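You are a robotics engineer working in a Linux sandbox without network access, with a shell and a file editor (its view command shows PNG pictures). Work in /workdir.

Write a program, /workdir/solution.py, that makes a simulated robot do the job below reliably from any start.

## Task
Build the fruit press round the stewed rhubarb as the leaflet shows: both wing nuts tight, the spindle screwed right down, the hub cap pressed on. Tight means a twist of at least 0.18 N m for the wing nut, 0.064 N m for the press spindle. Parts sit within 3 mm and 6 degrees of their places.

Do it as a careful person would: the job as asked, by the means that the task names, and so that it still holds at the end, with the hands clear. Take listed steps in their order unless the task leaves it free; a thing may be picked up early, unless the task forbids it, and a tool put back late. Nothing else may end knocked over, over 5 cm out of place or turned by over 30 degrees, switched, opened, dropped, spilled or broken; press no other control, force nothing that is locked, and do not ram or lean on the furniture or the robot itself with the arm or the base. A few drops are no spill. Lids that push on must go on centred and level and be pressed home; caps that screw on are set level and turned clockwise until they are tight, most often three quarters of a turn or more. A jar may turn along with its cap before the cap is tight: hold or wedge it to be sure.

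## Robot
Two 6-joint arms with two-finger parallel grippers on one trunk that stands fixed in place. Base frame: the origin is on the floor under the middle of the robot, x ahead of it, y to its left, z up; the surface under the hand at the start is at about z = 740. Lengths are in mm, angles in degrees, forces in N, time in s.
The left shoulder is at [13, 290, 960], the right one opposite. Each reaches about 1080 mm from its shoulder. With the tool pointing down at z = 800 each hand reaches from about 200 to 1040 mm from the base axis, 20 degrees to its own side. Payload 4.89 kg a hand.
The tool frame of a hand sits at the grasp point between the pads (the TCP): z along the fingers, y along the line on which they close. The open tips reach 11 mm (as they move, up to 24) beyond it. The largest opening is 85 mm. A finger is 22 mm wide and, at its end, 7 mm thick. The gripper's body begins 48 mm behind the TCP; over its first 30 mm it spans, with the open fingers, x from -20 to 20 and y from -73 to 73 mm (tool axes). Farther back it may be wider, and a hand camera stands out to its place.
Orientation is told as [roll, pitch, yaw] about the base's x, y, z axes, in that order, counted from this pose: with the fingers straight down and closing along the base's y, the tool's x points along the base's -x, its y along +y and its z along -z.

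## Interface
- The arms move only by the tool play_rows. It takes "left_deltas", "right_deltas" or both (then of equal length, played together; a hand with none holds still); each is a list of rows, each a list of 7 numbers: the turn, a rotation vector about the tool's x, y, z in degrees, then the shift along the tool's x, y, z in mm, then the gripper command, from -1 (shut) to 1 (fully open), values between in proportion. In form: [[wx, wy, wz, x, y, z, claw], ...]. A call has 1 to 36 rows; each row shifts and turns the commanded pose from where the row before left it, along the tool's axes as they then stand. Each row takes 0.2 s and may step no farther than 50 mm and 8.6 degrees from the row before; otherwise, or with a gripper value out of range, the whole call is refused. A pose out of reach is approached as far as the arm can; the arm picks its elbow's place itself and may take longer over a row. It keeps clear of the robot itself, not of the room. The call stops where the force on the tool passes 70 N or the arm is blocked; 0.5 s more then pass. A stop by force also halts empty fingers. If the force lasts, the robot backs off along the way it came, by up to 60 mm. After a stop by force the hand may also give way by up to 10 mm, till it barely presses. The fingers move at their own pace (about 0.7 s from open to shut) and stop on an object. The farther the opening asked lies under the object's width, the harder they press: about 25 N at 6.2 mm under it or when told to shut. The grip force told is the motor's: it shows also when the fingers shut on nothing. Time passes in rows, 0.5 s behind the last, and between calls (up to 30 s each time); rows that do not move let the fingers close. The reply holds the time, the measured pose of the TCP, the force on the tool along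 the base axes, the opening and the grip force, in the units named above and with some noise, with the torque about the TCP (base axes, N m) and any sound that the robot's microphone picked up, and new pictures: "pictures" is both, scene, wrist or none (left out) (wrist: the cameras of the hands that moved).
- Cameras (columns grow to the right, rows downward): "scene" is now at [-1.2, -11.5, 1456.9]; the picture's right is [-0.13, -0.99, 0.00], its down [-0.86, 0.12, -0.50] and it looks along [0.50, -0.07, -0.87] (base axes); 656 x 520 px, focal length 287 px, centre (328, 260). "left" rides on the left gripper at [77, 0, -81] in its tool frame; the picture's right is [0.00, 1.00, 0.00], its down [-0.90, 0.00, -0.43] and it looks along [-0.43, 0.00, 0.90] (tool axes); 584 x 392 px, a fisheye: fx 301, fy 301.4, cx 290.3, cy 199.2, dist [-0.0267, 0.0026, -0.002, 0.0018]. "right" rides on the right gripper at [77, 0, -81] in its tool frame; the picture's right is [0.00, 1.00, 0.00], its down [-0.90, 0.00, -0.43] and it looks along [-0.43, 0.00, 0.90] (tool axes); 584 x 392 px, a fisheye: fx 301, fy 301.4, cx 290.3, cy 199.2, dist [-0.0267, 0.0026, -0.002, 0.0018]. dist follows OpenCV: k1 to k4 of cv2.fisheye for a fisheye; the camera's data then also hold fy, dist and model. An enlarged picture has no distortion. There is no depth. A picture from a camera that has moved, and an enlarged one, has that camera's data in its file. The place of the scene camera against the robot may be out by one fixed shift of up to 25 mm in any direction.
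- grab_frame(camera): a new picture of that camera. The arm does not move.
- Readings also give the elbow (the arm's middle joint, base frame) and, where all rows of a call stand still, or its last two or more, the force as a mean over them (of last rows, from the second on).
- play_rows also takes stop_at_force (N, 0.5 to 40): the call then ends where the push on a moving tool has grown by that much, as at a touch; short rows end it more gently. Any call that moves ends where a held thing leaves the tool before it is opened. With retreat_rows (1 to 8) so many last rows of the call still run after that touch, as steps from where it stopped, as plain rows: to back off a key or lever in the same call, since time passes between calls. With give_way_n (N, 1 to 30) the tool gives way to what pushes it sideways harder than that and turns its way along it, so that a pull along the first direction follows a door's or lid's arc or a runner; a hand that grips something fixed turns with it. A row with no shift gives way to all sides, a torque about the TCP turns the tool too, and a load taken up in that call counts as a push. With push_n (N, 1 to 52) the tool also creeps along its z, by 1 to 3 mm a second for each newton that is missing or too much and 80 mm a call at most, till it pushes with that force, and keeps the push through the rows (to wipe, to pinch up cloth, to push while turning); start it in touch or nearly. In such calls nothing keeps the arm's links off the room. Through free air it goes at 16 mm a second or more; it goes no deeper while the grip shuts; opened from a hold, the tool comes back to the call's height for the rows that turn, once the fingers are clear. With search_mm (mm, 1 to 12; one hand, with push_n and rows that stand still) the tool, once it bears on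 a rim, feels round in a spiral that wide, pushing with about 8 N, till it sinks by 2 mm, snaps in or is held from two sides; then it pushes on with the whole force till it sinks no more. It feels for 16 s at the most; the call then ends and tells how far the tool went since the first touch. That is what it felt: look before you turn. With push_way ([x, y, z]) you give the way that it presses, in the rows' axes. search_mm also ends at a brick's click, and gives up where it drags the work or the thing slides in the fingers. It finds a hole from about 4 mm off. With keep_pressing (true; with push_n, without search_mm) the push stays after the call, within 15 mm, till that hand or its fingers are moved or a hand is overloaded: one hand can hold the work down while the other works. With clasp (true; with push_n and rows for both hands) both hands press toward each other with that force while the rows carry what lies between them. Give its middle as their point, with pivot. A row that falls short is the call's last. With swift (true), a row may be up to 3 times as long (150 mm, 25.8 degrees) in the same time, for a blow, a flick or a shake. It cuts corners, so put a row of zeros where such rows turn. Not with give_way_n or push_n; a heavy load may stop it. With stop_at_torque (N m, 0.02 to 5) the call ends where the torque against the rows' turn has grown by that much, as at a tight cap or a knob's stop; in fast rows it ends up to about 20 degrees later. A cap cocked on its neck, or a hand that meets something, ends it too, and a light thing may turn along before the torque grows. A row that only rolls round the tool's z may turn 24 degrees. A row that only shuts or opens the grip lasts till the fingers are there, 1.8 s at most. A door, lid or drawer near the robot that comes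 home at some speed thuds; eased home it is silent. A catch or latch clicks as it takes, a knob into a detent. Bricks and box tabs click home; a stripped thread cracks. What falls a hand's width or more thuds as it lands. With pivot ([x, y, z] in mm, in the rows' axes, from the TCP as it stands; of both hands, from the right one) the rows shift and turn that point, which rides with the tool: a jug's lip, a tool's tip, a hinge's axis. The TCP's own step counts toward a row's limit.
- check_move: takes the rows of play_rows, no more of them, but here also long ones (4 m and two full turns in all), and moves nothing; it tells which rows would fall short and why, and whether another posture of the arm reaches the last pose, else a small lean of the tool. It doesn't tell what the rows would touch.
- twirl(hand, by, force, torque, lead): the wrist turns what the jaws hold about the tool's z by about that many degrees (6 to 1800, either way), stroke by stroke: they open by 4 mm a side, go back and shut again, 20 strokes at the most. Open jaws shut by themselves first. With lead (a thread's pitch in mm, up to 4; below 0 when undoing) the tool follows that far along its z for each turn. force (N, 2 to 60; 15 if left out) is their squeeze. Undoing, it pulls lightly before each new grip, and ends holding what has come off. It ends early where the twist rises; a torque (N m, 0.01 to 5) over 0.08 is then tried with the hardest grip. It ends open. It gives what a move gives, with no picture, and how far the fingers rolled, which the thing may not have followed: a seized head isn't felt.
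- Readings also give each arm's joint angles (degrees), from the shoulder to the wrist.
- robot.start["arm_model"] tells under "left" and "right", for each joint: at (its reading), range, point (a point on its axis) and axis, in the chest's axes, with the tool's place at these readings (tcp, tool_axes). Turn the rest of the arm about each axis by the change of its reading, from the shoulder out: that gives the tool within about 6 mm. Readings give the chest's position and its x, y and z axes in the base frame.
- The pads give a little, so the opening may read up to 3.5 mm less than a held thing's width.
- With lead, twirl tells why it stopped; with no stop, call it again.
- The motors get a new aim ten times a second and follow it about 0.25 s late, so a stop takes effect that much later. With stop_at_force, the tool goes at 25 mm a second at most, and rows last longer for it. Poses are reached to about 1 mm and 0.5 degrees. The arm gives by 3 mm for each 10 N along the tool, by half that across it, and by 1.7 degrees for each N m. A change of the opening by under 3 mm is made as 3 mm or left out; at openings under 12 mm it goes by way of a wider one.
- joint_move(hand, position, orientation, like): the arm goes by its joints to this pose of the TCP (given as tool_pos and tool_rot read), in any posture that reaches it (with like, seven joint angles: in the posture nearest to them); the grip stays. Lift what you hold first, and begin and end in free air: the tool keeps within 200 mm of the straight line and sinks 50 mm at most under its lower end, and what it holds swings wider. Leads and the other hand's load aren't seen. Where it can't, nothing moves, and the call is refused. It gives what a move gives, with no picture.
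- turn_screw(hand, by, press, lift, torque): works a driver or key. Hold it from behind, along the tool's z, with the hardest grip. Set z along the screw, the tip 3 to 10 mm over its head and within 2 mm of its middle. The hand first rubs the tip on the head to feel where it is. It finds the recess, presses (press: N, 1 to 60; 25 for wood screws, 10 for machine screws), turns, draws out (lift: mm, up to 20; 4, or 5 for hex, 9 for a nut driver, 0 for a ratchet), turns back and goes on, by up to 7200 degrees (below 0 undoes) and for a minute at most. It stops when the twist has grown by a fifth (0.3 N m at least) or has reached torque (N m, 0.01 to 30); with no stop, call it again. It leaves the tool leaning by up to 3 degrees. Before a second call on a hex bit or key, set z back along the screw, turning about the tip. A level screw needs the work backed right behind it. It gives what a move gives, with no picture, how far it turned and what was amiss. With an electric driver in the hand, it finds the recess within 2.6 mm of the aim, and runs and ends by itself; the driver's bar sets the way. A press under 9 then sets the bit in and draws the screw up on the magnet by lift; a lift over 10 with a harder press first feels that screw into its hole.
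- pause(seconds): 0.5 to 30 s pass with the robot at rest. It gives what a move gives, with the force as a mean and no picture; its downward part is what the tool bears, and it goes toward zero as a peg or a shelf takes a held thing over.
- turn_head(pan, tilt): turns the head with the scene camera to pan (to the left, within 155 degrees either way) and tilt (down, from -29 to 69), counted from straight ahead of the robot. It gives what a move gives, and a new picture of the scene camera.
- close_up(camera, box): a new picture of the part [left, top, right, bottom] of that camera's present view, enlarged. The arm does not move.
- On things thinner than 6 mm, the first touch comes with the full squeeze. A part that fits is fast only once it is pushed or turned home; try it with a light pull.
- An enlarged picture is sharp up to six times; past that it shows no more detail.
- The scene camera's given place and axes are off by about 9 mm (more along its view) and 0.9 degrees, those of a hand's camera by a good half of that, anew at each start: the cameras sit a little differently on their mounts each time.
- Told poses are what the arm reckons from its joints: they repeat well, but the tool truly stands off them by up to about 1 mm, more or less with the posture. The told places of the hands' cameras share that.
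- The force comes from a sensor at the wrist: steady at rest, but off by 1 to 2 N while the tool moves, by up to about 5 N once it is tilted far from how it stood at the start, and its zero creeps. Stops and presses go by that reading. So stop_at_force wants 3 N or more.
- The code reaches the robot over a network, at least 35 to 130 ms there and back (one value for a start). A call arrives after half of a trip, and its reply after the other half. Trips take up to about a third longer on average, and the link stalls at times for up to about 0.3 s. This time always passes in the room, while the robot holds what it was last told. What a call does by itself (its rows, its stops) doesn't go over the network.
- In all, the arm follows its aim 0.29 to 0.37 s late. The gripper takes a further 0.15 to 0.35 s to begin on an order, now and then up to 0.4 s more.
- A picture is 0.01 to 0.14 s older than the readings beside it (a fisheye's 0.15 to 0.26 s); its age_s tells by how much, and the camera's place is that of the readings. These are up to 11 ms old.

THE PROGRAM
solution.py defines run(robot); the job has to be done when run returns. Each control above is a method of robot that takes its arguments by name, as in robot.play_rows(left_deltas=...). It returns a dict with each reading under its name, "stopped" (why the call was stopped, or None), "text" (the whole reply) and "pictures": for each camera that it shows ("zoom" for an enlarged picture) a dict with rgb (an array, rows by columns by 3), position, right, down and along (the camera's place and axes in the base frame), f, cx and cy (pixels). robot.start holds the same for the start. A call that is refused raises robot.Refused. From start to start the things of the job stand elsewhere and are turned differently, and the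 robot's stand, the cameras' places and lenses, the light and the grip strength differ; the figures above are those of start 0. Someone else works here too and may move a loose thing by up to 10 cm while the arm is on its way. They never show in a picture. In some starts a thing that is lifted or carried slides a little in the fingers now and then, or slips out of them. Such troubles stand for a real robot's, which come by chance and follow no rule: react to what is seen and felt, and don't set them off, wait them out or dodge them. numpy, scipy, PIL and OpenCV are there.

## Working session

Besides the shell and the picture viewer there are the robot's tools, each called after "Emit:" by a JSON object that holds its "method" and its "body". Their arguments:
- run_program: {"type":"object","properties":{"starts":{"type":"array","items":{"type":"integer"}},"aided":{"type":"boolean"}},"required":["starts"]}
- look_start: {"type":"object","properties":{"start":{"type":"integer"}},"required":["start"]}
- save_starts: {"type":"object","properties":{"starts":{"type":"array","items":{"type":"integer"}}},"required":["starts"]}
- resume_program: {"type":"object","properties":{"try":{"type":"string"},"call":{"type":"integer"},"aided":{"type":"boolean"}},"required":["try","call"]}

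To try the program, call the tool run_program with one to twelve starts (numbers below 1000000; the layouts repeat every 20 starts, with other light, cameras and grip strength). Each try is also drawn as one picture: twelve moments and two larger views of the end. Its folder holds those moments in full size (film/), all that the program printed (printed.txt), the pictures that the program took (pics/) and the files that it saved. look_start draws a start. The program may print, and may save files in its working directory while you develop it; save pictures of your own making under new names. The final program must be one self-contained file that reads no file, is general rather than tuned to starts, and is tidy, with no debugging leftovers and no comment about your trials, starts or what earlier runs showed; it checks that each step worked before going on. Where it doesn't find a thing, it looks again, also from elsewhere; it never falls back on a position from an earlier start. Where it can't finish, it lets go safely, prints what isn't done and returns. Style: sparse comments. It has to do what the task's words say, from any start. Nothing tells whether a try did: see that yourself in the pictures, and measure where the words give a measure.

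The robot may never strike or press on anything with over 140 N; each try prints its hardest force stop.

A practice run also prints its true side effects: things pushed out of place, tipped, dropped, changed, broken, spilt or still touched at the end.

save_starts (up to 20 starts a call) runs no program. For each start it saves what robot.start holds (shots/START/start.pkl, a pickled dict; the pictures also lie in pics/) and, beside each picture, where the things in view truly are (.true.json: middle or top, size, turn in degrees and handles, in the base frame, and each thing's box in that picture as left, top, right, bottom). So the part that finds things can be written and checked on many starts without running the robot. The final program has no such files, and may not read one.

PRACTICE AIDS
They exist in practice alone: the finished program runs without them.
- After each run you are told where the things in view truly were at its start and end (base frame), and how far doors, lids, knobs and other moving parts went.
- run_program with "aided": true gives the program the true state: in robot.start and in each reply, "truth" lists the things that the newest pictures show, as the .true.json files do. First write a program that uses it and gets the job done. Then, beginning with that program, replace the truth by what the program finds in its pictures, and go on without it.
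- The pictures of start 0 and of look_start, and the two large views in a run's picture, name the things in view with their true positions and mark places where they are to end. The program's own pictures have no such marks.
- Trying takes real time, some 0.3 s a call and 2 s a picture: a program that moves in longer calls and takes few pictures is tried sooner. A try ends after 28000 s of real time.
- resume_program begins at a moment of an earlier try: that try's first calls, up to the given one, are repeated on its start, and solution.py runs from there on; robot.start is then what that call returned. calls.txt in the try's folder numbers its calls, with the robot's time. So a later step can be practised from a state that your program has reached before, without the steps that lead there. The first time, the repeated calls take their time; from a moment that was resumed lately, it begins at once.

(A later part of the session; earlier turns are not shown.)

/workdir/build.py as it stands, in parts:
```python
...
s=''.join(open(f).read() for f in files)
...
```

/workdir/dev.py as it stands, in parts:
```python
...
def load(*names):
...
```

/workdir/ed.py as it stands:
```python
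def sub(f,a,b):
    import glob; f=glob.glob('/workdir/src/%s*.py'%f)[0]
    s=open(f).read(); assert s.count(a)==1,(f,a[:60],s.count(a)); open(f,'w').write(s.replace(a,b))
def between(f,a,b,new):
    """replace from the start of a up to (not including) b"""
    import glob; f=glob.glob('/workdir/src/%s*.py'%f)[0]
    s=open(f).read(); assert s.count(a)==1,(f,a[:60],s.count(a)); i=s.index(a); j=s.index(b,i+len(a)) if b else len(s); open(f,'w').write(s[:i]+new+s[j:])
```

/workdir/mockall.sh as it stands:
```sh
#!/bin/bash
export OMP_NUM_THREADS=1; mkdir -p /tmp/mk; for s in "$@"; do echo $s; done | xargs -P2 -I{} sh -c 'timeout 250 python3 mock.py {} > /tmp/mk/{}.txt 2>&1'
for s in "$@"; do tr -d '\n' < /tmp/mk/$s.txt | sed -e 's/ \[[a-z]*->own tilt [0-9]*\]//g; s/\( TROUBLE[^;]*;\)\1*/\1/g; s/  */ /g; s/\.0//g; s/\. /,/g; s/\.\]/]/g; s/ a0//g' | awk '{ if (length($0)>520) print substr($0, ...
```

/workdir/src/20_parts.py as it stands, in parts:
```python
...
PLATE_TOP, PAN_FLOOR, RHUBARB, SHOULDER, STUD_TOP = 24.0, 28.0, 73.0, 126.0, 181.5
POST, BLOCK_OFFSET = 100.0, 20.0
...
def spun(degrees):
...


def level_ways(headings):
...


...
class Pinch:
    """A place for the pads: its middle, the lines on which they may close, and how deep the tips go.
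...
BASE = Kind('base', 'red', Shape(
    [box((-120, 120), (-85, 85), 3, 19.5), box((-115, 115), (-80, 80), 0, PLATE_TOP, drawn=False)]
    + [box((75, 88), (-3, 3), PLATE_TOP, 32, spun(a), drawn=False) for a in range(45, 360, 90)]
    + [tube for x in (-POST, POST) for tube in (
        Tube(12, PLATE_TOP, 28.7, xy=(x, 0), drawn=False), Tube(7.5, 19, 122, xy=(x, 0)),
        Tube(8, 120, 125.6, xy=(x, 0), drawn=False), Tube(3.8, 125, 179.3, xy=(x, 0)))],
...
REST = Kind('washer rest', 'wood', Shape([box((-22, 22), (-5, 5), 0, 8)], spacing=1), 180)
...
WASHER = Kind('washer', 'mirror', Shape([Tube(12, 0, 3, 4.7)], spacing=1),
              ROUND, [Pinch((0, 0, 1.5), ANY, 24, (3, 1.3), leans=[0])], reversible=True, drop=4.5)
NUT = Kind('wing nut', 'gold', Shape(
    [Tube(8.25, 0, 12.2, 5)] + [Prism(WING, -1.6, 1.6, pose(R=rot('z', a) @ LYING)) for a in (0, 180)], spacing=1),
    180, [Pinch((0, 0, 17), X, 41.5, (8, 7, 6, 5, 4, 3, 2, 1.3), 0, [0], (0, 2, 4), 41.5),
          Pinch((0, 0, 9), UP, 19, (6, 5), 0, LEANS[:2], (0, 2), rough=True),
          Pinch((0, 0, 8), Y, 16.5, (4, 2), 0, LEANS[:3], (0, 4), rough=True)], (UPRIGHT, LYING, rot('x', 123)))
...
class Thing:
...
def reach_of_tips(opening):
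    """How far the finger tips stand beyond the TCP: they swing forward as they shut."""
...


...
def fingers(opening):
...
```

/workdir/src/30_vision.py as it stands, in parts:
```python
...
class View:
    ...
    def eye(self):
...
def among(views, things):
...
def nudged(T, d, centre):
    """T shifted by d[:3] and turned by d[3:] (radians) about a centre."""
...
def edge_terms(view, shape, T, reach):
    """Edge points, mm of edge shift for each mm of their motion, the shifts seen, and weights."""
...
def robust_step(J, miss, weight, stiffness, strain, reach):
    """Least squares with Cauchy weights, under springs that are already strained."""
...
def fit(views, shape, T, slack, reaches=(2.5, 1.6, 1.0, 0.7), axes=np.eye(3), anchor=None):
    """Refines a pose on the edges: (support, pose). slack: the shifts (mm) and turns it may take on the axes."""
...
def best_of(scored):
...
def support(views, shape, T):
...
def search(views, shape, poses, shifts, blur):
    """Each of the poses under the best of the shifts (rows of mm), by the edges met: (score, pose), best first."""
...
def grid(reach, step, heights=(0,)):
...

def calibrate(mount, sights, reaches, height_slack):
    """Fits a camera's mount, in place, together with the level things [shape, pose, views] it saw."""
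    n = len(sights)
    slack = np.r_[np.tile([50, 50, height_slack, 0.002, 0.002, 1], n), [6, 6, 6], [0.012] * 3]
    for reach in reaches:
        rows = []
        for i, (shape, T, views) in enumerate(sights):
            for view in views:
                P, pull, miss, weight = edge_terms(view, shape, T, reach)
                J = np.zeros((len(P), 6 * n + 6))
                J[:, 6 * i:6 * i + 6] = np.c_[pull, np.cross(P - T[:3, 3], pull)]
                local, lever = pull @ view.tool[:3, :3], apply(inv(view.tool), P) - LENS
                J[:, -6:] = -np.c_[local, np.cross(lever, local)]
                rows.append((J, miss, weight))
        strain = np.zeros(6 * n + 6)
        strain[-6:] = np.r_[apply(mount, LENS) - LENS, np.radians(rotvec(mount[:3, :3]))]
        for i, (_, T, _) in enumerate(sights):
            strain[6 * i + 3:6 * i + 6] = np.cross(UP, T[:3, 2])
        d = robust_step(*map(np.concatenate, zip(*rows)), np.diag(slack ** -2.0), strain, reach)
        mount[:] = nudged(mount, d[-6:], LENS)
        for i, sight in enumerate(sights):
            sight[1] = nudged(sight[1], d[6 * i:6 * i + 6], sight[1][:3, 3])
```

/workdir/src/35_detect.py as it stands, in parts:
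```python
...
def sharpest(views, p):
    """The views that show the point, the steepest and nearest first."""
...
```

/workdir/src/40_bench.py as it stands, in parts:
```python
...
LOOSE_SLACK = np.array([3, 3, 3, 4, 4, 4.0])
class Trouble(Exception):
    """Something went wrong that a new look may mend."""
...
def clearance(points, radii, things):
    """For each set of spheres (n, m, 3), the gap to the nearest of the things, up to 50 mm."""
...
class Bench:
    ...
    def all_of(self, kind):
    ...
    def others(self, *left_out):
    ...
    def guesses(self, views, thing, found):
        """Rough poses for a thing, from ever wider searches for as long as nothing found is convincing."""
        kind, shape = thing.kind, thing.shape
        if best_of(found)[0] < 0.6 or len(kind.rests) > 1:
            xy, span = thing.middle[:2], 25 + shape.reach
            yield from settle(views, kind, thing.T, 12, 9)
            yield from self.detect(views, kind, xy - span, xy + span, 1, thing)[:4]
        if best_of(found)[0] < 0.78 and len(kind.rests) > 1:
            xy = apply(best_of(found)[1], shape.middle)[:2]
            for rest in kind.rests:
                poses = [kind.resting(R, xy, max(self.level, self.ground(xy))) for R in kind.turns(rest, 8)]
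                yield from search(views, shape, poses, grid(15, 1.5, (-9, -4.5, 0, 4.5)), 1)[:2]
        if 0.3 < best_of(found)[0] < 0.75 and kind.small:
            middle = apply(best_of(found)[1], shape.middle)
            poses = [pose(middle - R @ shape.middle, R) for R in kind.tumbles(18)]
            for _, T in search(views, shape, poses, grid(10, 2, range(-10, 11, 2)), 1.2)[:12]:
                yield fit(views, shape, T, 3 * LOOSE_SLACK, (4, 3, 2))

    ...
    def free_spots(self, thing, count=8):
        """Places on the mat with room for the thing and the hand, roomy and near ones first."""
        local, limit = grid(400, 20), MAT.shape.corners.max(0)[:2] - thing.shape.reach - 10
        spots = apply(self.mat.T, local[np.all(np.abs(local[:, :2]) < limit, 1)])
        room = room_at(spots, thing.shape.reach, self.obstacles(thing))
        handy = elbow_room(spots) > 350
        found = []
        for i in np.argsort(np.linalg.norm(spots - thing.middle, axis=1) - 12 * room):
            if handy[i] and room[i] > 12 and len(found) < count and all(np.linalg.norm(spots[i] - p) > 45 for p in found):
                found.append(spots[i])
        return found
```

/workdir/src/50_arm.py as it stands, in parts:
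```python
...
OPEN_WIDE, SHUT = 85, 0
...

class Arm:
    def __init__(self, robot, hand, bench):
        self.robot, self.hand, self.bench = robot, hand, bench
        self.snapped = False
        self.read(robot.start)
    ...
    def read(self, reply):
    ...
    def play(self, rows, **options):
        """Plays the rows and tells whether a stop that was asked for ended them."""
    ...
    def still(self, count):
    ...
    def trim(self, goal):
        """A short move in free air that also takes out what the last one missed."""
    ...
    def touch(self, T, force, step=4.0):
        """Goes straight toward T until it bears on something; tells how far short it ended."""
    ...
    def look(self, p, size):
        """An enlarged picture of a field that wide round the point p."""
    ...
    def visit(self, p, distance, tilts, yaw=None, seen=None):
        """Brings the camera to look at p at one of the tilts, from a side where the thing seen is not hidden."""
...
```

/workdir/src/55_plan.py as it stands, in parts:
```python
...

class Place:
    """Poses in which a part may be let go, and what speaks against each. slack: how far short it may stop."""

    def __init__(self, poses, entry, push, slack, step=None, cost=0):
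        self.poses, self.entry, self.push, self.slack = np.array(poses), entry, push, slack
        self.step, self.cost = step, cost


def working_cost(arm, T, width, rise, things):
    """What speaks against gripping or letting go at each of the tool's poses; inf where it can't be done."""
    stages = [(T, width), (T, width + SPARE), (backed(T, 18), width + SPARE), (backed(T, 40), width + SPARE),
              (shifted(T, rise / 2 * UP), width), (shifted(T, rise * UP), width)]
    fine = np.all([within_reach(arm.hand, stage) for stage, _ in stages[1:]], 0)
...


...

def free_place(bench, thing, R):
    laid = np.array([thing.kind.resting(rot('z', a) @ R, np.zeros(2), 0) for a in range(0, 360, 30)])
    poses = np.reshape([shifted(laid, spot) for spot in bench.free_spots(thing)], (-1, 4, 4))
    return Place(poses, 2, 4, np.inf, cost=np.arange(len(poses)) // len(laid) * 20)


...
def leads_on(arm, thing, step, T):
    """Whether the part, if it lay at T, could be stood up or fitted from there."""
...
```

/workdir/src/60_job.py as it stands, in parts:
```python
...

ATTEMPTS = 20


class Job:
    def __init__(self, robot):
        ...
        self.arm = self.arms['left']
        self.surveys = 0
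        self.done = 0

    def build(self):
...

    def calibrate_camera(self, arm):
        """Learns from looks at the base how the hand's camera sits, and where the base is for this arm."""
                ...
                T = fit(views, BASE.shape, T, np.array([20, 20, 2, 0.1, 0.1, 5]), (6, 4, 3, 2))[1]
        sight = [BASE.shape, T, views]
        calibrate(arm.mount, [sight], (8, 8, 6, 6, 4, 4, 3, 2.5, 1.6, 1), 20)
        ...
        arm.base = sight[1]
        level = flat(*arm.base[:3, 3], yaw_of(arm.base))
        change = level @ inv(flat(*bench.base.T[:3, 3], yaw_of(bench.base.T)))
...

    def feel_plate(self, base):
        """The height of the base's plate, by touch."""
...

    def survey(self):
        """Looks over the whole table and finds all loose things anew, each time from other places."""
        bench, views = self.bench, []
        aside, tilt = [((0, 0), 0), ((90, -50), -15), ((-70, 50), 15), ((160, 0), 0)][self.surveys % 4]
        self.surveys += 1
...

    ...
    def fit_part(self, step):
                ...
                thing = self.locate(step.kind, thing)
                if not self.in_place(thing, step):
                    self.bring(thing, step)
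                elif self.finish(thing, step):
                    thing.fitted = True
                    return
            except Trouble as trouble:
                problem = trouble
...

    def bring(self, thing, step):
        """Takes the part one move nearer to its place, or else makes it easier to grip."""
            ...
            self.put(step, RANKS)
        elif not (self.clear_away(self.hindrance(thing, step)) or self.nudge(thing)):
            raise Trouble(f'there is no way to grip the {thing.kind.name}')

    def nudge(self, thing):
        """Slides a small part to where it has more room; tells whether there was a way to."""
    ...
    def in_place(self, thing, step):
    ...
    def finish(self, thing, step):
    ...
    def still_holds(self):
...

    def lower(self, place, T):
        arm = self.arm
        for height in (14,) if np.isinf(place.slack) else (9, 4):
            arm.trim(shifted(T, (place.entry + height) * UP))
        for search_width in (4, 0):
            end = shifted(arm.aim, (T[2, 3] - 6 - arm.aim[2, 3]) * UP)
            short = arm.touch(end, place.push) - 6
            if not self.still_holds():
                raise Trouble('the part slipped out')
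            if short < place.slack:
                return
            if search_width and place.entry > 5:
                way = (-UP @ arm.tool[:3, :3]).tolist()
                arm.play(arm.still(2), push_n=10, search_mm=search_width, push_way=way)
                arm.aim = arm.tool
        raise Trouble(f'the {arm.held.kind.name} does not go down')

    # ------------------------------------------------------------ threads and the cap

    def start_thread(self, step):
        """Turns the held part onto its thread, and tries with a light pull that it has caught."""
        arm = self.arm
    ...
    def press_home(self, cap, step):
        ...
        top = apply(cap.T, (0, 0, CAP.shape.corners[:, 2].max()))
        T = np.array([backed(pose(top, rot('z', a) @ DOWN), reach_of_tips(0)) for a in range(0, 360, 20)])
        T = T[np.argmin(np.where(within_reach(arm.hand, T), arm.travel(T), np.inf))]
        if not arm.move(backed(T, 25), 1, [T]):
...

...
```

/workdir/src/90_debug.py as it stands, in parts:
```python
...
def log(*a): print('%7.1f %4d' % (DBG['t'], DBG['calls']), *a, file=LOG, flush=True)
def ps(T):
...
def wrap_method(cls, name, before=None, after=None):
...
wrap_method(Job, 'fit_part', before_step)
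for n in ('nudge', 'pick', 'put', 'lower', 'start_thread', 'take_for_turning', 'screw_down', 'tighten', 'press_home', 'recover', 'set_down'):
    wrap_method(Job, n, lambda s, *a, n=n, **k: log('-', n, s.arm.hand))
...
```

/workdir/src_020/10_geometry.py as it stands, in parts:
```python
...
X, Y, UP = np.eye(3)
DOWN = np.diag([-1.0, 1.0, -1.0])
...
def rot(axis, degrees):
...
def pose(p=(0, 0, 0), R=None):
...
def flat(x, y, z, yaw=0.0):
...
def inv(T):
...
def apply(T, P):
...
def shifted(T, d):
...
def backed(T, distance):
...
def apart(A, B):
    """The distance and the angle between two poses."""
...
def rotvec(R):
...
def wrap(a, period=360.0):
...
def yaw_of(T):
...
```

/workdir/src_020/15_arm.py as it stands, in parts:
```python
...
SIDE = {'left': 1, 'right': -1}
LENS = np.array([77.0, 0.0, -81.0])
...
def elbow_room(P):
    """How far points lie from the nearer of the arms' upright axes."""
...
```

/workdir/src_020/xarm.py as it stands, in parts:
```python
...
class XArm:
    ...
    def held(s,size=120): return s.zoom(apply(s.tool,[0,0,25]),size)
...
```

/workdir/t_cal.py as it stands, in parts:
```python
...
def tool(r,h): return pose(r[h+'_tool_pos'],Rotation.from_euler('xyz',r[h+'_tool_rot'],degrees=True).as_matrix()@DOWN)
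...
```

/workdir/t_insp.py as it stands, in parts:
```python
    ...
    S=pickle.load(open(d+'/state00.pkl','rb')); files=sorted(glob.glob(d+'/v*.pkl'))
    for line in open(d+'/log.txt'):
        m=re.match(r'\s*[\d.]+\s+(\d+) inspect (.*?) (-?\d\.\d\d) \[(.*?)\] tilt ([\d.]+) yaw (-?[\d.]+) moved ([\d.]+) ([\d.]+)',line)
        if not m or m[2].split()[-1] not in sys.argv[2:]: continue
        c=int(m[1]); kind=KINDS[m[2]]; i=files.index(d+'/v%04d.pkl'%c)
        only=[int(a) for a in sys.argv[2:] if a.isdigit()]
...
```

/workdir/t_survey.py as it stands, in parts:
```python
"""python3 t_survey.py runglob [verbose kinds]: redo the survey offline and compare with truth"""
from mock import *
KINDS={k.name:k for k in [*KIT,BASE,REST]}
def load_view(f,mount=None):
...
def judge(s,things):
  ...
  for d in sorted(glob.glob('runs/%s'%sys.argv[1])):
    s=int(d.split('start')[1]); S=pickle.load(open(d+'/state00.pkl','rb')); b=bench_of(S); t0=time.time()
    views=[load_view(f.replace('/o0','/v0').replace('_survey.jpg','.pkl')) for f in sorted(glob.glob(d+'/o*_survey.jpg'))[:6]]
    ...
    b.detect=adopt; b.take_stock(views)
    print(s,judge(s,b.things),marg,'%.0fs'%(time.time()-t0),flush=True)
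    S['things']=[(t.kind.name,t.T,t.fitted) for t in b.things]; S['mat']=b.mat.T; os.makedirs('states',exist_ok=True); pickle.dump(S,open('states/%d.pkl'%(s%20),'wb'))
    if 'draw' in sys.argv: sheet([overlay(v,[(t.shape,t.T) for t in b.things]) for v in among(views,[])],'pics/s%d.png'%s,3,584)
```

```bash
cd /workdir && cat > e24.py <<'EOF'
from ed import *
sub('60',"ATTEMPTS = 20\n",'''ATTEMPTS, SURVEYS = 20, 16
BASE_SIGHTS = [((0, 0, 40), 270, 0, 0, 360), ((0, 0, 60), 270, -60, 10, 330), ((0, 0, 60), 270, 75, 20, 330),
               ((-POST, 0, 150), 190, 30, 35, 150), ((POST, 0, 150), 190, -30, 35, 150)]
''')
sub('60',"        self.surveys = 0\n        self.done = 0\n","        self.surveys = self.done = 0\n        self.press_touched = False\n")
between('60',"    def calibrate_camera(self, arm):","        sight = [BASE.shape, T, views]",'''    def look_at_base(self, T, point, distance, yaw, tilt, size):
        arm, p = self.arm, apply(T, point)
        arm.visit(p, distance, (tilt, tilt - 15), -SIDE[arm.hand] * yaw)
        return arm.look(p, size)

    def calibrate_camera(self, arm):
        """Learns from looks at the base how the hand's camera sits, and where the base is for this arm."""
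        bench = self.bench
        views = [self.look_at_base(bench.base.T, *BASE_SIGHTS[0])]
        T = search(views, BASE.shape, [bench.base.T @ spun(a) for a in range(-4, 5, 2)], grid(42, 3), 3)[0][1]
        T = fit(views, BASE.shape, T, np.array([20, 20, 2, 0.1, 0.1, 5]), (6, 4, 3, 2))[1]
        views += [self.look_at_base(T, *sight) for sight in BASE_SIGHTS[1:]]
''')
between('60',"        sight = [BASE.shape, T, views]","        level = flat(*arm.base[:3, 3]",'''        T = calibrate(arm.mount, views, BASE.shape, T, (8, 8, 6, 6, 4, 4, 3, 2.5, 1.6, 1), 20)
        T[2, 3] = self.feel_plate(T) - PLATE_TOP
        arm.base = calibrate(arm.mount, views, BASE.shape, T, (2.5, 1.6, 1, 0.7, 0.6), 0.001)
        if support(views, BASE.shape, arm.base) < 0.4:
            raise Trouble('the base of the press is not made out')
''')
between('30',"def calibrate(",None,'''def calibrate(mount, views, shape, T, reaches, height_slack):
    """Fits a camera's mount, in place, together with the pose of a level thing that it saw; returns that pose."""
    slack = np.r_[50, 50, height_slack, 0.002, 0.002, 1, [6] * 3, [0.012] * 3]
    for reach in reaches:
        rows = []
        for view in views:
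            P, pull, miss, weight = edge_terms(view, shape, T, reach)
            local, lever = pull @ view.tool[:3, :3], apply(inv(view.tool), P) - LENS
            rows.append((np.c_[pull, np.cross(P - T[:3, 3], pull), -local, -np.cross(lever, local)], miss, weight))
        lean, shift, turn = np.cross(UP, T[:3, 2]), apply(mount, LENS) - LENS, np.radians(rotvec(mount[:3, :3]))
        strain = np.r_[0, 0, 0, lean, shift, turn]
        d = robust_step(*map(np.concatenate, zip(*rows)), np.diag(slack ** -2.0), strain, reach)
        mount[:] = nudged(mount, d[6:], LENS)
        T = nudged(T, d[:6], T[:3, 3])
    return T
''')
sub('60',"    def survey(self):\n",'''    def follow_base(self):
        """Makes up for a shift of the press, such as a part that jams may cause."""
        bench, base = self.bench, self.arm.base
        views = among([self.look_at_base(base, *sight) for sight in BASE_SIGHTS], bench.others(bench.base))
        T = search(views, BASE.shape, [base @ spun(a) for a in range(-5, 6)], grid(18, 1.5), 1.5)[0][1]
        share, T = fit(views, BASE.shape, T, np.array([5, 5, 0.001, 0.001, 0.001, 3]))
        if share > support(views, BASE.shape, base) + 0.05:
            change = T @ inv(base)
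            for arm in self.both:
                arm.base = change @ arm.base
            for thing in bench.things:
                thing.T = change @ thing.T if thing.fitted else thing.T

    def survey(self):
''')
sub('60',"""        bench, views = self.bench, []
        aside, tilt =""","""        if self.surveys == SURVEYS:
            raise Trouble('looking over the table again does not help')
        bench, views = self.bench, []
        aside, tilt =""")
sub('60',"""                if not self.in_place(thing, step):
                    self.bring(thing, step)
                elif self.finish(thing, step):
                    thing.fitted = True
                    return
""","""                doubtful, self.press_touched = self.press_touched, False
                if self.in_place(thing, step):
                    thing.fitted = self.finish(thing, step)
                elif doubtful:
                    self.follow_base()
                else:
                    self.bring(thing, step)
                if thing.fitted:
                    return
""")
sub('60',"""self.nudge(thing)):
            raise Trouble(f'there is no way to grip""","""self.nudge(thing)):
            self.survey()
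            raise Trouble(f'there is no way to grip""")
between('60',"    def lower(self, place, T):","    # ------------------------------------------------------------ threads",'''    def lower(self, place, T):
        """Lowers the held part to T, feeling for its guide if need be. Deep in that, it may slide the rest."""
        arm = self.arm
        self.press_touched |= bool(place.step)
        for height in (14,) if np.isinf(place.slack) else (9, 4):
            arm.trim(shifted(T, (place.entry + height) * UP))
        for search_width in (4, 0):
            end = shifted(arm.aim, (T[2, 3] - place.beyond - arm.aim[2, 3]) * UP)
            short = arm.touch(end, place.push) - place.beyond
            if not self.still_holds():
                raise Trouble('the part slipped out')
            if short < place.slack:
                return
            if search_width and place.entry > 5:
                way = (-UP @ arm.tool[:3, :3]).tolist()
                arm.play(arm.still(2), push_n=10, search_mm=search_width, push_way=way)
                arm.aim = arm.tool
        if not place.step or short > place.entry - 15:
            raise Trouble(f'the {arm.held.kind.name} does not go down')

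''')
between('55','class Place:','def working_cost','''class Place:
    """Poses in which a part may be let go, and what speaks against each.

    slack: how far short of them it may stop; beyond: how far past them the hand aims.
    """

    def __init__(self, poses, entry, push, slack, step=None, cost=0, beyond=6):
        self.poses, self.entry, self.push, self.slack = np.array(poses), entry, push, slack
        self.step, self.cost, self.beyond = step, cost, beyond


''')
sub('55',"def free_place(bench, thing, R):\n",'def free_place(bench, thing, R):\n    """A nut is let go just over the mat: pressed on it aslant, it would spring from the fingers."""\n')
sub('55',"    return Place(poses, 2, 4, np.inf, cost=np.arange(len(poses)) // len(laid) * 20)","    return Place(poses, 2, 4, np.inf, None, np.arange(len(poses)) // len(laid) * 20, -0.3 if thing.kind is NUT else 4)")
sub('90',"for n in ('nudge',","wrap_method(Job, 'follow_base', lambda s: s.arm.base, lambda s, r, B: log('- follow_base', ps(s.arm.base), 'moved %.1f %.1f' % apart(B, s.arm.base)))\nfor n in ('nudge',")
EOF
python3 e24.py; python3 build.py
cat > t_base.py <<'EOF'
from t_survey import *
import re
for d in sorted(glob.glob('runs/%s'%sys.argv[1])):
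    files=sorted(glob.glob(d+'/v*.pkl')); out=[]
    for line in open(d+'/log.txt'):
        m=re.match(r'\s*[\d.]+\s+(\d+) inspect cross beam .*miss ([\d.]+)',line)
        if not m or float(m[2])>20: continue
        i=files.index(d+'/v%04d.pkl'%int(m[1])); views=[load_view(f) for f in files[i-1:i+1]]; v=views[0]; base=v.d['base']
        among(views,[Thing(KINDS[n],T) for n,T,_ in v.d['things'][1:]])
        T = search(views, BASE.shape, [base @ spun(a) for a in range(-5, 6)], grid(18, 1.5), 1.5)[0][1]
        share, T = fit(views, BASE.shape, T, np.array([5, 5, 0.001, 0.001, 0.001, 3]))
        out.append('%s %.2f/%.2f %s %.2f'%(m[1],share,support(views,BASE.shape,base),(T-base)[:3,3].round(1),yaw_of(T)-yaw_of(base)))
    print(d[-3:],out)
EOF
export OMP_NUM_THREADS=1; python3 t_base.py '020_*[0-9]'; python3 - <<'EOF'
# how far past the predicted contact did nut put-downs end?
import re,glob
for d in sorted(glob.glob('/workdir/runs/020_start*/log.txt'))[:6]:
    L=open(d).read().split('\n'); step=''
    for i,l in enumerate(L):
        if '=== STEP' in l: step=l
        if '- lower' in l and 'wing' in step and "'stop_at_force': 4}" in L[i+2]:
            z=[float(re.search(r'\} \[[^,]*,[^,]*, ([\d.]+)\]',x)[1]) for x in L[i+1:i+3]]
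            print('%.1f%s g%s'%(z[1]-(z[0]-16),'S' if 'STOP' in L[i+2] else '',re.search(r'gap ([\d.]+)',L[i+2])[1]),end=' | ')
EOF
```

```text
2209 lines
120 ['384 0.86/0.86 [ 0.  -0.5 -0. ] 0.02']
123 ['370 0.92/0.70 [ 0.5  0.4 -0. ] -0.08']
125 ['370 0.90/0.91 [ 0.4  0.  -0. ] 0.01']
126 ['425 0.90/0.96 [ 0.1 -0.3 -0. ] -0.03']
127 ['363 0.86/0.86 [ 0.  -0.1 -0. ] 0.00']
128 ['383 0.91/0.91 [0.2 0.  0. ] 0.14']
129 ['400 0.89/0.84 [ 0.2 -0.2 -0. ] 0.05']
133 ['435 0.76/0.86 [-0.3 -0.  -0. ] 0.02']
134 ['372 0.81/0.78 [ 0.   0.5 -0. ] 0.01']
135 ['432 0.80/0.68 [-0.9 -1.   0. ] -0.48']
137 ['400 0.87/0.87 [ 0.  -0.3 -0. ] 0.00']
138 ['369 0.90/0.87 [ 0.5 -0.1 -0. ] 0.07']
-0.5S g26.0 | 0.0S g17.6 | -1.4S g19.2 | -0.8S g7.2 | -1.5S g29.6 | 0.1S g16.4 | -2.2S g39.9 | -1.1S g29.6 | -0.6S g41.9 | -5.3S g0.0 | -1.4S g18.0 | -6.0S g9.3 | -1.7S g27.5 | -0.4S g16.5 | -5.1S g15.9 | 
```

```bash
cd /workdir && python3 - <<'EOF'
from ed import *
sub('55',"-0.3 if thing.kind is NUT else 4","-1.2 if thing.kind is NUT else 4")
sub('60',"base) + 0.05:","base) + 0.03:")
s=open('t_survey.py').read()
s=s.replace("print(s,judge(s,b.things),marg,","print(s,judge(s,b.things),marg,['%.0f/%.0f/%.2f'%(min(np.linalg.norm((t.middle-w.middle)[:2]) for w in b.all_of(WASHER)),wrap(yaw_of(t.T),180),support(sharpest(among(views,b.others(t)),t.middle+20*UP)[:3],t.shape,t.T)) for t in b.all_of(REST)],")
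s=s.replace("pickle.dump(S,open('states/%d.pkl'%(s%20),'wb'))","'save' in sys.argv and pickle.dump(S,open('states/%d.pkl'%(s%20),'wb'))")
open('t_survey.py','w').write(s)
EOF
python3 build.py; export OMP_NUM_THREADS=1; (timeout 575 python3 t_survey.py '020_start12*[0-9]' > o1.txt 2>&1 &) ; timeout 570 python3 t_survey.py '020_start13*[0-9]' > o2.txt 2>&1; sleep 45; cat o1.txt o2.txt
```

```text
2209 lines
120 [] ['beam 0.82/0.52'] ['0/0/0.78', '0/0/0.80'] 45s
123 [] [] ['0/0/0.86', '0/-0/0.86'] 38s
125 [] ['beam 0.74/0.47'] ['0/0/0.73', '1/-0/0.75'] 42s
126 [] [] ['0/0/0.87', '0/-0/0.86'] 46s
127 ['spacer collar off 10 at [ 211. -136.  752.]'] ['washer 0.75/0.52'] ['0/0/0.79', '0/0/0.81'] 48s
128 ['spacer collar off 8 at [ 327. -445.  753.]'] ['beam 0.77/0.51', 'collar 0.33/0.30'] ['0/-0/0.76', '0/0/0.76'] 46s
133 [] ['beam 0.68/0.46'] ['0/-0/0.75', '0/0/0.77'] 46s
134 [] [] ['0/0/0.81', '0/0/0.81'] 42s
135 [] [] ['0/0/0.78', '0/0/0.79'] 43s
137 [] [] ['0/0/0.72', '0/0/0.70'] 45s
138 [] [] ['0/0/0.82', '0/0/0.76'] 51s
```

```bash
cd /workdir && export OMP_NUM_THREADS=1; (timeout 570 python3 t_insp.py '020_start12[0-8]' nut cap washer collar bad > o1.txt 2>&1 &) ; timeout 560 python3 t_insp.py '019_start11*[0-9]' nut cap washer collar bad > o2.txt 2>&1; sleep 10; cat o1.txt o2.txt | cut -c1-150
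```

```text
25 439 wing nut old 0.71 [ 448.8 -353.   757.7] t 88.7 y 146.1 | new 0.86 [ 448.8 -353.1  757.6] t 90 y -34 r 17 DIFF 37.9s
26 810 wing nut old 0.45 [ 543.1 -207.6  750. ] t 94.1 y 179.5 | new 0.45 [ 543.4 -207.6  750.1] t 95 y 180 r 0  18.6s

11 689 wing nut old 0.79 [ 300.3 -412.8  756.3] t 89.9 y -72.5 | new 0.79 [ 300.4 -412.8  756. ] t 92 y -73 r -21  8.7s
11 721 wing nut old 0.74 [ 383.5 -380.3  756.3] t 87.7 y -69.3 | new 0.88 [ 383.6 -380.2  756. ] t 89 y 111 r 18 DIFF 24.7s
12 1034 hub cap old 0.73 [ 459.9 -493.8  761.5] t 98.0 y -28.8 | new 0.73 [ 459.8 -493.8  761.3] t 97 y -29 r 0  6.7s
16 307 spacer collar old 0.13 [ 328.4 -399.6  753.5] t 0.4 y 0.0 | new 0.13 [ 328.4 -399.3  753.6] t 1 y -0 r 1  1.6s
19 1148 hub cap old 0.71 [ 505.7 -446.5  759.4] t 93.7 y -29.7 | new 0.71 [ 505.7 -446.5  759.4] t 93 y -30 r 0  5.7s
```

```bash
cd /workdir && python3 - <<'EOF'
from ed import *
sub('40',"""xy + span, 1, thing)[:4]
""","""xy + span, 1, thing)[:4]
            yield fit(views, shape, best_of(found)[1], 3 * LOOSE_SLACK, (4, 3, 2))
""")
EOF
python3 build.py; export OMP_NUM_THREADS=1; (timeout 400 python3 t_insp.py '020_start12[37]' nut all > o3.txt 2>&1 &) ; timeout 420 python3 t_insp.py '020_start13[34]' nut all > o4.txt 2>&1; cat o3.txt o4.txt | grep -E "\| new.* t (8|9)[0-9] " | sed -E 's/\[[^]]*\]//g' | awk '{printf "%s/%s %s>%s r%s; ", $1,$2,$6,$13,$19}'
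```

```text
2210 lines
23/440 0.88>0.92 r-17; 23/453 0.90>0.90 r15; 23/476 0.95>0.95 r18; 23/489 0.91>0.91 r18; 23/514 0.97>0.97 r17; 23/527 0.94>0.94 r17; 23/701 0.86>0.91 r19; 23/714 0.93>0.93 r17; 27/433 0.88>0.88 r16; 27/446 0.85>0.85 r14; 27/494 0.82>0.84 r17; 27/507 0.84>0.85 r17; 27/694 0.97>0.97 r0; 33/504 0.94>0.94 r-14; 33/517 0.89>0.91 r-14; 33/683 0.86>0.86 r-16; 33/697 0.92>0.93 r18; 34/441 0.92>0.92 r18; 34/454 0.91>0.93 r-17; 34/488 0.95>0.95 r-18; 34/501 0.80>0.89 r-18; 34/687 0.93>0.93 r18; 34/700 0.93>0.93 r18; 
```

```bash
cd /workdir && timeout 575 ./mockall.sh 0 1 3 5 7 12 14 17 18 8 2>&1 | cut -c1-420
```

```text
0 (board l l12 d7) (block l l0 d7) (pad r l-12 d3) (collar r l-12 d7) (collar r l24 d7 a4) (washer r l0 d3 a4) [nut->[ 402,-370] tilt 63] [nut->[ 421,-427] tilt 64] [spindle->[ 491,-223] tilt 82] done 17 sim 1255 calls 702 cpu 84
1 [nut->[ 451,-364] tilt 63] (nut r l0 d2 a-2) [nut->[ 445,-415] tilt 32] [nut->[ 440,-426] tilt 64] (spindle r l-12 d7) (spindle r l0 d6 rough) [spindle->[ 599,-255] tilt 92] done 17 sim 1226 calls 713 cpu 63
3 [nut->[ 616,-305] tilt 63] [nut->[ 621,-429] tilt 61] (spindle r l24 d5 a-4) [spindle->[ 780,-251] tilt 65] done 17 sim 1197 calls 695 cpu 62
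5 (collar r l12 d7) [nut->[ 401,-351] tilt 66] [nut->[ 441,-427] tilt 62] (spindle r l-12 d7) (spindle r l0 d6 rough) (spindle r l-12 d7) [spindle->[ 439,-418] tilt 0] (spindle r l-12 d7) [spindle->[ 598,-254] tilt 80] done 17 sim 1234 calls 713 cpu 66
7 (block r l-24 d5) (pad r l-12 d1.5 a4) (collar r l12 d7 a4) [nut->[ 413,-337] tilt 64] (nut r l12 d5 a-2 rough) [nut->[ 428,-372] tilt 12] [nut->[ 419,-376] tilt 64] (spindle r l-12 d7) (spindle r l0 d6 a-4 rough) (spindle r l-12 d7 a-4) [spindle->[ 419,-352] tilt 0] (spindle r l-12 d7 a-4) [spindle->[ 489,-172] tilt 79] done 17 sim 1264 calls 731 cpu 70
12 (block r l-24 d5) (pad r l24 d3 a4) (collar r l-12 d7) [nut->[ 416,-456] tilt 66] [nut->[ 416,-476] tilt 65] (cap r l-12 d4.5) [cap->[ 465,-505] tilt 68] [cap->[ 456,-502] tilt 64] done 17 sim 1259 calls 716 cpu 72
14 (block r l12 d7) (pad r l-12 d3) (collar r l-24 d7 a-4) (collar r l-12 d7) [nut->[ 552,-477] tilt 63] (nut r l0 d8 a-2) (spindle r l-12 d7) [spindle->[ 547,-304] tilt 77] done 17 sim 1193 calls 677 cpu 66
17 (nut r l0 d6 a2 rough) [nut->[ 651,-378] tilt 0] [nut->[ 659,-386] tilt 64] [nut->[ 570,-430] tilt 64] (spindle r l-12 d7) (spindle r l0 d6 rough) (spindle r l-12 d7) [spindle->[ 563,-389] tilt 0] (spindle r l-12 d7) [spindle->[ 643,-255] tilt 78] done 17 sim 1264 calls 734 cpu 72
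18 (pad r l-12 d3) (collar r l0 d7 a-4) [nut->[ 425,-319] tilt 64] [nut->[ 445,-381] tilt 63] (spindle r l-12 d7) (spindle r l24 d6 a-4 rough) (spindle r l-12 d7) [spindle->[ 509,-346] tilt 24] (spindle r l-12 d7) [spindle->[ 590,-174] tilt 79] done 17 sim 1246 calls 719 cpu 73
8 (collar r l12 d7) [nut->[ 427,-377] tilt 64] (nut r l0 d6 a-2 rough) [nut->[ 445,-370] tilt 0] [nut->[ 444,-377] tilt 64] done 17 sim 1202 calls 701 cpu 72
```

```bash
cd /workdir && awk 'length>120{print FILENAME": "FNR": "$0}' src/[1-6]*.py; cat src/15_arm.py | head -100; python3 -m pyflakes --version 2>&1 | head -1
```

```text
src/20_parts.py: 77:     return [Pinch(radius * way + z * UP, way, width, [depth], 0, (0, 12), [0]) for way in level_ways(range(0, 360, step))]
src/40_bench.py: 31:     return np.minimum(clearance(spots[:, None] + 5 * UP, reach, things), clearance(spots[:, None] + 120 * UP, 75, things))
src/40_bench.py: 203:             if handy[i] and room[i] > 12 and len(found) < count and all(np.linalg.norm(spots[i] - p) > 45 for p in found):
src/55_plan.py: 164:                 onward = (i for i in order if rank is plain_places and step and leads_on(arm, thing, step, place.poses[i]))
src/60_job.py: 103:         choices = np.array([backed(pose(middle, rot('z', a) @ DOWN), reach_of_tips(opening)) for a in range(0, 360, 15)])


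# ---------------------------------------------------------------- the arms' build

SIDE = {'left': 1, 'right': -1}
LENS = np.array([77.0, 0.0, -81.0])
GAZE = np.array([-0.4307, 0.0, 0.9024])
UPPER_ARM, FOREARM, WRIST_OFFSET, WRIST_LINK, TOOL_LENGTH = 425.0, 392.0, 134.0, 100.0, 242.0
JOINT_RANGE = np.array([[-170, 170], [-95, 112], [15, 156], [-66, 273], [30, 150], [-170, 170]])


def arm_base(hand):
    return np.array([60.0, 420.0 * SIDE[hand], 960.0])


def elbow_room(P):
    """How far points lie from the nearer of the arms' upright axes."""
    return np.min([np.linalg.norm((P - arm_base(hand))[..., :2], axis=-1) for hand in SIDE], 0)


def solve_arm(hand, T):
    """Joint angles and link points for tool poses (n, 4, 4); nan where they are out of reach."""
    s, base = SIDE[hand], arm_base(hand)
    x, z = T[:, :3, 0], T[:, :3, 2]
    wrist = T[:, :3, 3] - TOOL_LENGTH * z
    d = wrist - base
    with np.errstate(invalid='ignore'):
        pan = np.arctan2(d[:, 1], d[:, 0]) + s * np.arcsin(WRIST_OFFSET / np.hypot(d[:, 0], d[:, 1]))
        ahead = np.c_[np.cos(pan), np.sin(pan), 0 * pan]
        across = np.c_[-np.sin(pan), np.cos(pan), 0 * pan]
        link = unit(np.cross(z, across))
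        knuckle = wrist - WRIST_LINK * link
        out, up = np.sum((knuckle - base) * ahead, 1), knuckle[:, 2] - base[2]
        bend = np.arccos((out ** 2 + up ** 2 - UPPER_ARM ** 2 - FOREARM ** 2) / (2 * UPPER_ARM * FOREARM))
    lift = np.arctan2(out, up) - np.arctan2(FOREARM * np.sin(bend), UPPER_ARM + FOREARM * np.cos(bend))
    droop = np.arctan2(-link[:, 2], np.sum(link * ahead, 1))
    sway = np.pi / 2 + s * np.arcsin(np.sum(z * across, 1).clip(-1, 1))
    roll = -s * np.arctan2(np.sum(np.cross(-link, x) * z, 1), -np.sum(link * x, 1))
    q = np.degrees(np.c_[-s * pan, lift, bend, lift + bend - droop, sway, roll])
    elbow = base + UPPER_ARM * (np.sin(lift)[:, None] * ahead + np.cos(lift)[:, None] * UP)
    inward = -s * WRIST_OFFSET * across
    points = dict(shoulder=base + inward, upper_elbow=elbow + inward, elbow=elbow,
                  forearm_end=knuckle - inward, knuckle=knuckle, wrist=wrist)
    return q, points


def tool_pose(hand, q):
    """The tool's pose at these joint angles."""
    s = SIDE[hand]
    droop, pan = q[1] + q[2] - q[3], rot('z', -s * q[0])
    wrist = (UPPER_ARM * rot('y', q[1])[:, 2] + FOREARM * rot('y', q[1] + q[2])[:, 2]
             + WRIST_LINK * rot('y', droop)[:, 0] - (0, s * WRIST_OFFSET, 0))
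    R = pan @ rot('y', droop) @ rot('x', s * (q[4] - 90)) @ rot('z', s * q[5]) @ DOWN
    return pose(arm_base(hand) + pan @ wrist + TOOL_LENGTH * R[:, 2], R)


def segment_distance(P, a, b):
    ab = b - a
    t = (np.sum((P - a) * ab, -1) / np.sum(ab * ab, -1)).clip(0, 1)
    return np.linalg.norm(P - a - t[..., None] * ab, axis=-1)


def within_reach(hand, T, slack=0.0):
    """Which of the tool poses the arm takes without meeting a joint's end or its own upper arm."""
    q, points = solve_arm(hand, T)
    fine = np.all((q >= JOINT_RANGE[:, 0] - slack) & (q <= JOINT_RANGE[:, 1] + slack), 1)
    for P, room in ((points['wrist'], 235), (T[:, :3, 3], 170), (T[:, :3, 3] + T[:, :3, :3] @ LENS, 125)):
        fine &= segment_distance(P, points['shoulder'], points['upper_elbow']) > room - 3 * slack
    return fine


@functools.lru_cache(None)
def hand_spheres(opening):
    """The gripper and its camera as spheres (x, y, z, radius) in the tool's frame."""
    y, z = opening / 2, reach_of_tips(opening)
    knuckle = np.array([52 + opening / 12, -65 - opening / 3.5])
    finger = [(x, y + 3.5, z - back, 3.5) for x in (-7.5, 0, 7.5) for back in (3.5, 9, 15, 22, 30)]
    finger += [(x, y + out, z - 0.5, 0.5) for x in (-10.5, 10.5) for out in (0.5, 6.5)]
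    finger += [(x, y + out, z - back, 4.5) for x in (-3, 3) for out, back in ((8, 17), (10.5, 22), (11.5, 28))]
    finger += [(x, y + out, z - back, 8) for x in (-6, 6) for out, back in ((7, 33), (15, 43), (24, 52))]
    finger += [(x, *point, 14) for x in (-8, 8) for point in (knuckle, (knuckle + (y + 20, z - 56)) / 2)]
    body = [(0, side, -67, 21) for side in (-20, 0, 20)] + [(0, 0, -back, 43) for back in (100, 130, 160)]
    body += [(-45, side, -back, 24) for side in (-15, 15) for back in (95, 120)]
    body += [(55, 0, -100, 22), (84, -10, -88, 22), (84, 10, -88, 22)]
    return np.array(finger + [(x, -y, z, r) for x, y, z, r in finger] + body)


def arm_spheres(hand, T, opening):
    """Middles (n, m, 3) and radii of spheres that cover the hand, the wrist and the forearm."""
    local, p = hand_spheres(round(opening)), solve_arm(hand, T)[1]
    links = [(p['wrist'] + 45 * T[:, :3, 2], 48), (p['wrist'], 62), ((p['wrist'] + p['knuckle']) / 2, 50),
             (p['knuckle'], 62), ((p['knuckle'] + p['forearm_end']) / 2, 50), (p['forearm_end'], 62)]
    links += [(p['forearm_end'] + share * (p['elbow'] - p['forearm_end']), 55) for share in (0.2, 0.4, 0.6)]
    middles = np.concatenate([spread(T, local[:, :3]), np.stack([P for P, _ in links], 1)], 1)
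    return middles, np.r_[local[:, 3], [radius for _, radius in links]]
python3.13: No module named pyflakes
```

```bash
cd /workdir && python3 - <<'EOF'
from ed import *
sub('20',"    return [Pinch(radius * way + z * UP, way, width, [depth], 0, (0, 12), [0]) for way in level_ways(range(0, 360, step))]",
"    ways = level_ways(range(0, 360, step))\n    return [Pinch(radius * way + z * UP, way, width, [depth], 0, (0, 12), [0]) for way in ways]")
sub('40',"    return np.minimum(clearance(spots[:, None] + 5 * UP, reach, things), clearance(spots[:, None] + 120 * UP, 75, things))",
"    P = spots[:, None]\n    return np.minimum(clearance(P + 5 * UP, reach, things), clearance(P + 120 * UP, 75, things))")
sub('40',"        handy = elbow_room(spots) > 350\n","        handy = (elbow_room(spots) > 350) & (room > 12)\n")
sub('40',"if handy[i] and room[i] > 12 and len","if handy[i] and len")
sub('55',"""                onward = (i for i in order if rank is plain_places and step and leads_on(arm, thing, step, place.poses[i]))
""","""                halfway = step and rank is plain_places
                onward = (i for i in order if halfway and leads_on(arm, thing, step, place.poses[i]))
""")
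sub('60',"        choices = np.array([backed(pose(middle, rot('z', a) @ DOWN), reach_of_tips(opening)) for a in range(0, 360, 15)])\n","        choices = tips_down_at(middle, opening)\n")
sub('60',"        T = np.array([backed(pose(top, rot('z', a) @ DOWN), reach_of_tips(0)) for a in range(0, 360, 20)])\n","        T = tips_down_at(top, SHUT)\n")
sub('50',"class Arm:\n",'''def tips_down_at(p, opening):
    """The upright poses of the tool that have the finger tips at p."""
    return np.array([backed(pose(p, rot('z', a) @ DOWN), reach_of_tips(opening)) for a in range(0, 360, 15)])


class Arm:
''')
EOF
python3 build.py; awk 'length>120' src/[1-6]*.py | wc -l; export OMP_NUM_THREADS=1; timeout 300 python3 mock.py 9 | cut -c1-400
cat > t_cal.py <<'EOF'
from t_survey import *
d='runs/020_start120'; S=pickle.load(open(d+'/state00.pkl','rb')); fs=sorted(glob.glob(d+'/o*_cal.jpg'))
for k in (0,5):
    views=[load_view(f.replace('/o0','/v0').replace('_cal.jpg','.pkl')) for f in fs[k:k+5]]; mount=np.eye(4)
    for v in views: v.mount=mount
    m,base=S['arms'][views[0].d['hand']][:2]
    T=fit(views[:1],BASE.shape,search(views[:1],BASE.shape,[base@spun(a) for a in range(-4,5,2)],grid(42,3),3)[0][1],np.array([20, 20, 2, 0.1, 0.1, 5]), (6, 4, 3, 2))[1]
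    T=calibrate(mount,views,BASE.shape,T,(8, 8, 6, 6, 4, 4, 3, 2.5, 1.6, 1),20); T[2,3]=base[2,3]; T=calibrate(mount,views,BASE.shape,T,(2.5, 1.6, 1, 0.7, 0.6),0.001)
    print(apart(T,base),apart(mount,m))
EOF
python3 t_cal.py; df -h . | tail -1; du -sh runs
```

```text
2218 lines
0
9 (block r l12 d5.0 a0) [block->own tilt 12] (block l l0 d7.0 a0) (collar r l24 d7.0 a0) [collar->own tilt 24] (nut r l0 d6.0 a0 rough) [nut->[ 424. -469.] tilt 0] [nut->[ 421. -478.] tilt 64]
   done 17 sim 1187 calls 681 cpu 64
(np.float64(0.00018474943387503996), np.float64(8.65980719691874e-05)) (np.float64(0.00039788580970492003), np.float64(0.00012309746211290975))
(np.float64(0.00031492079357059373), np.float64(0.0002160570324608207)) (np.float64(0.00037948579217854356), np.float64(0.00017312037088492541))
/dev/vda        252G   12G   70G  15% /
9.9G	runs
```

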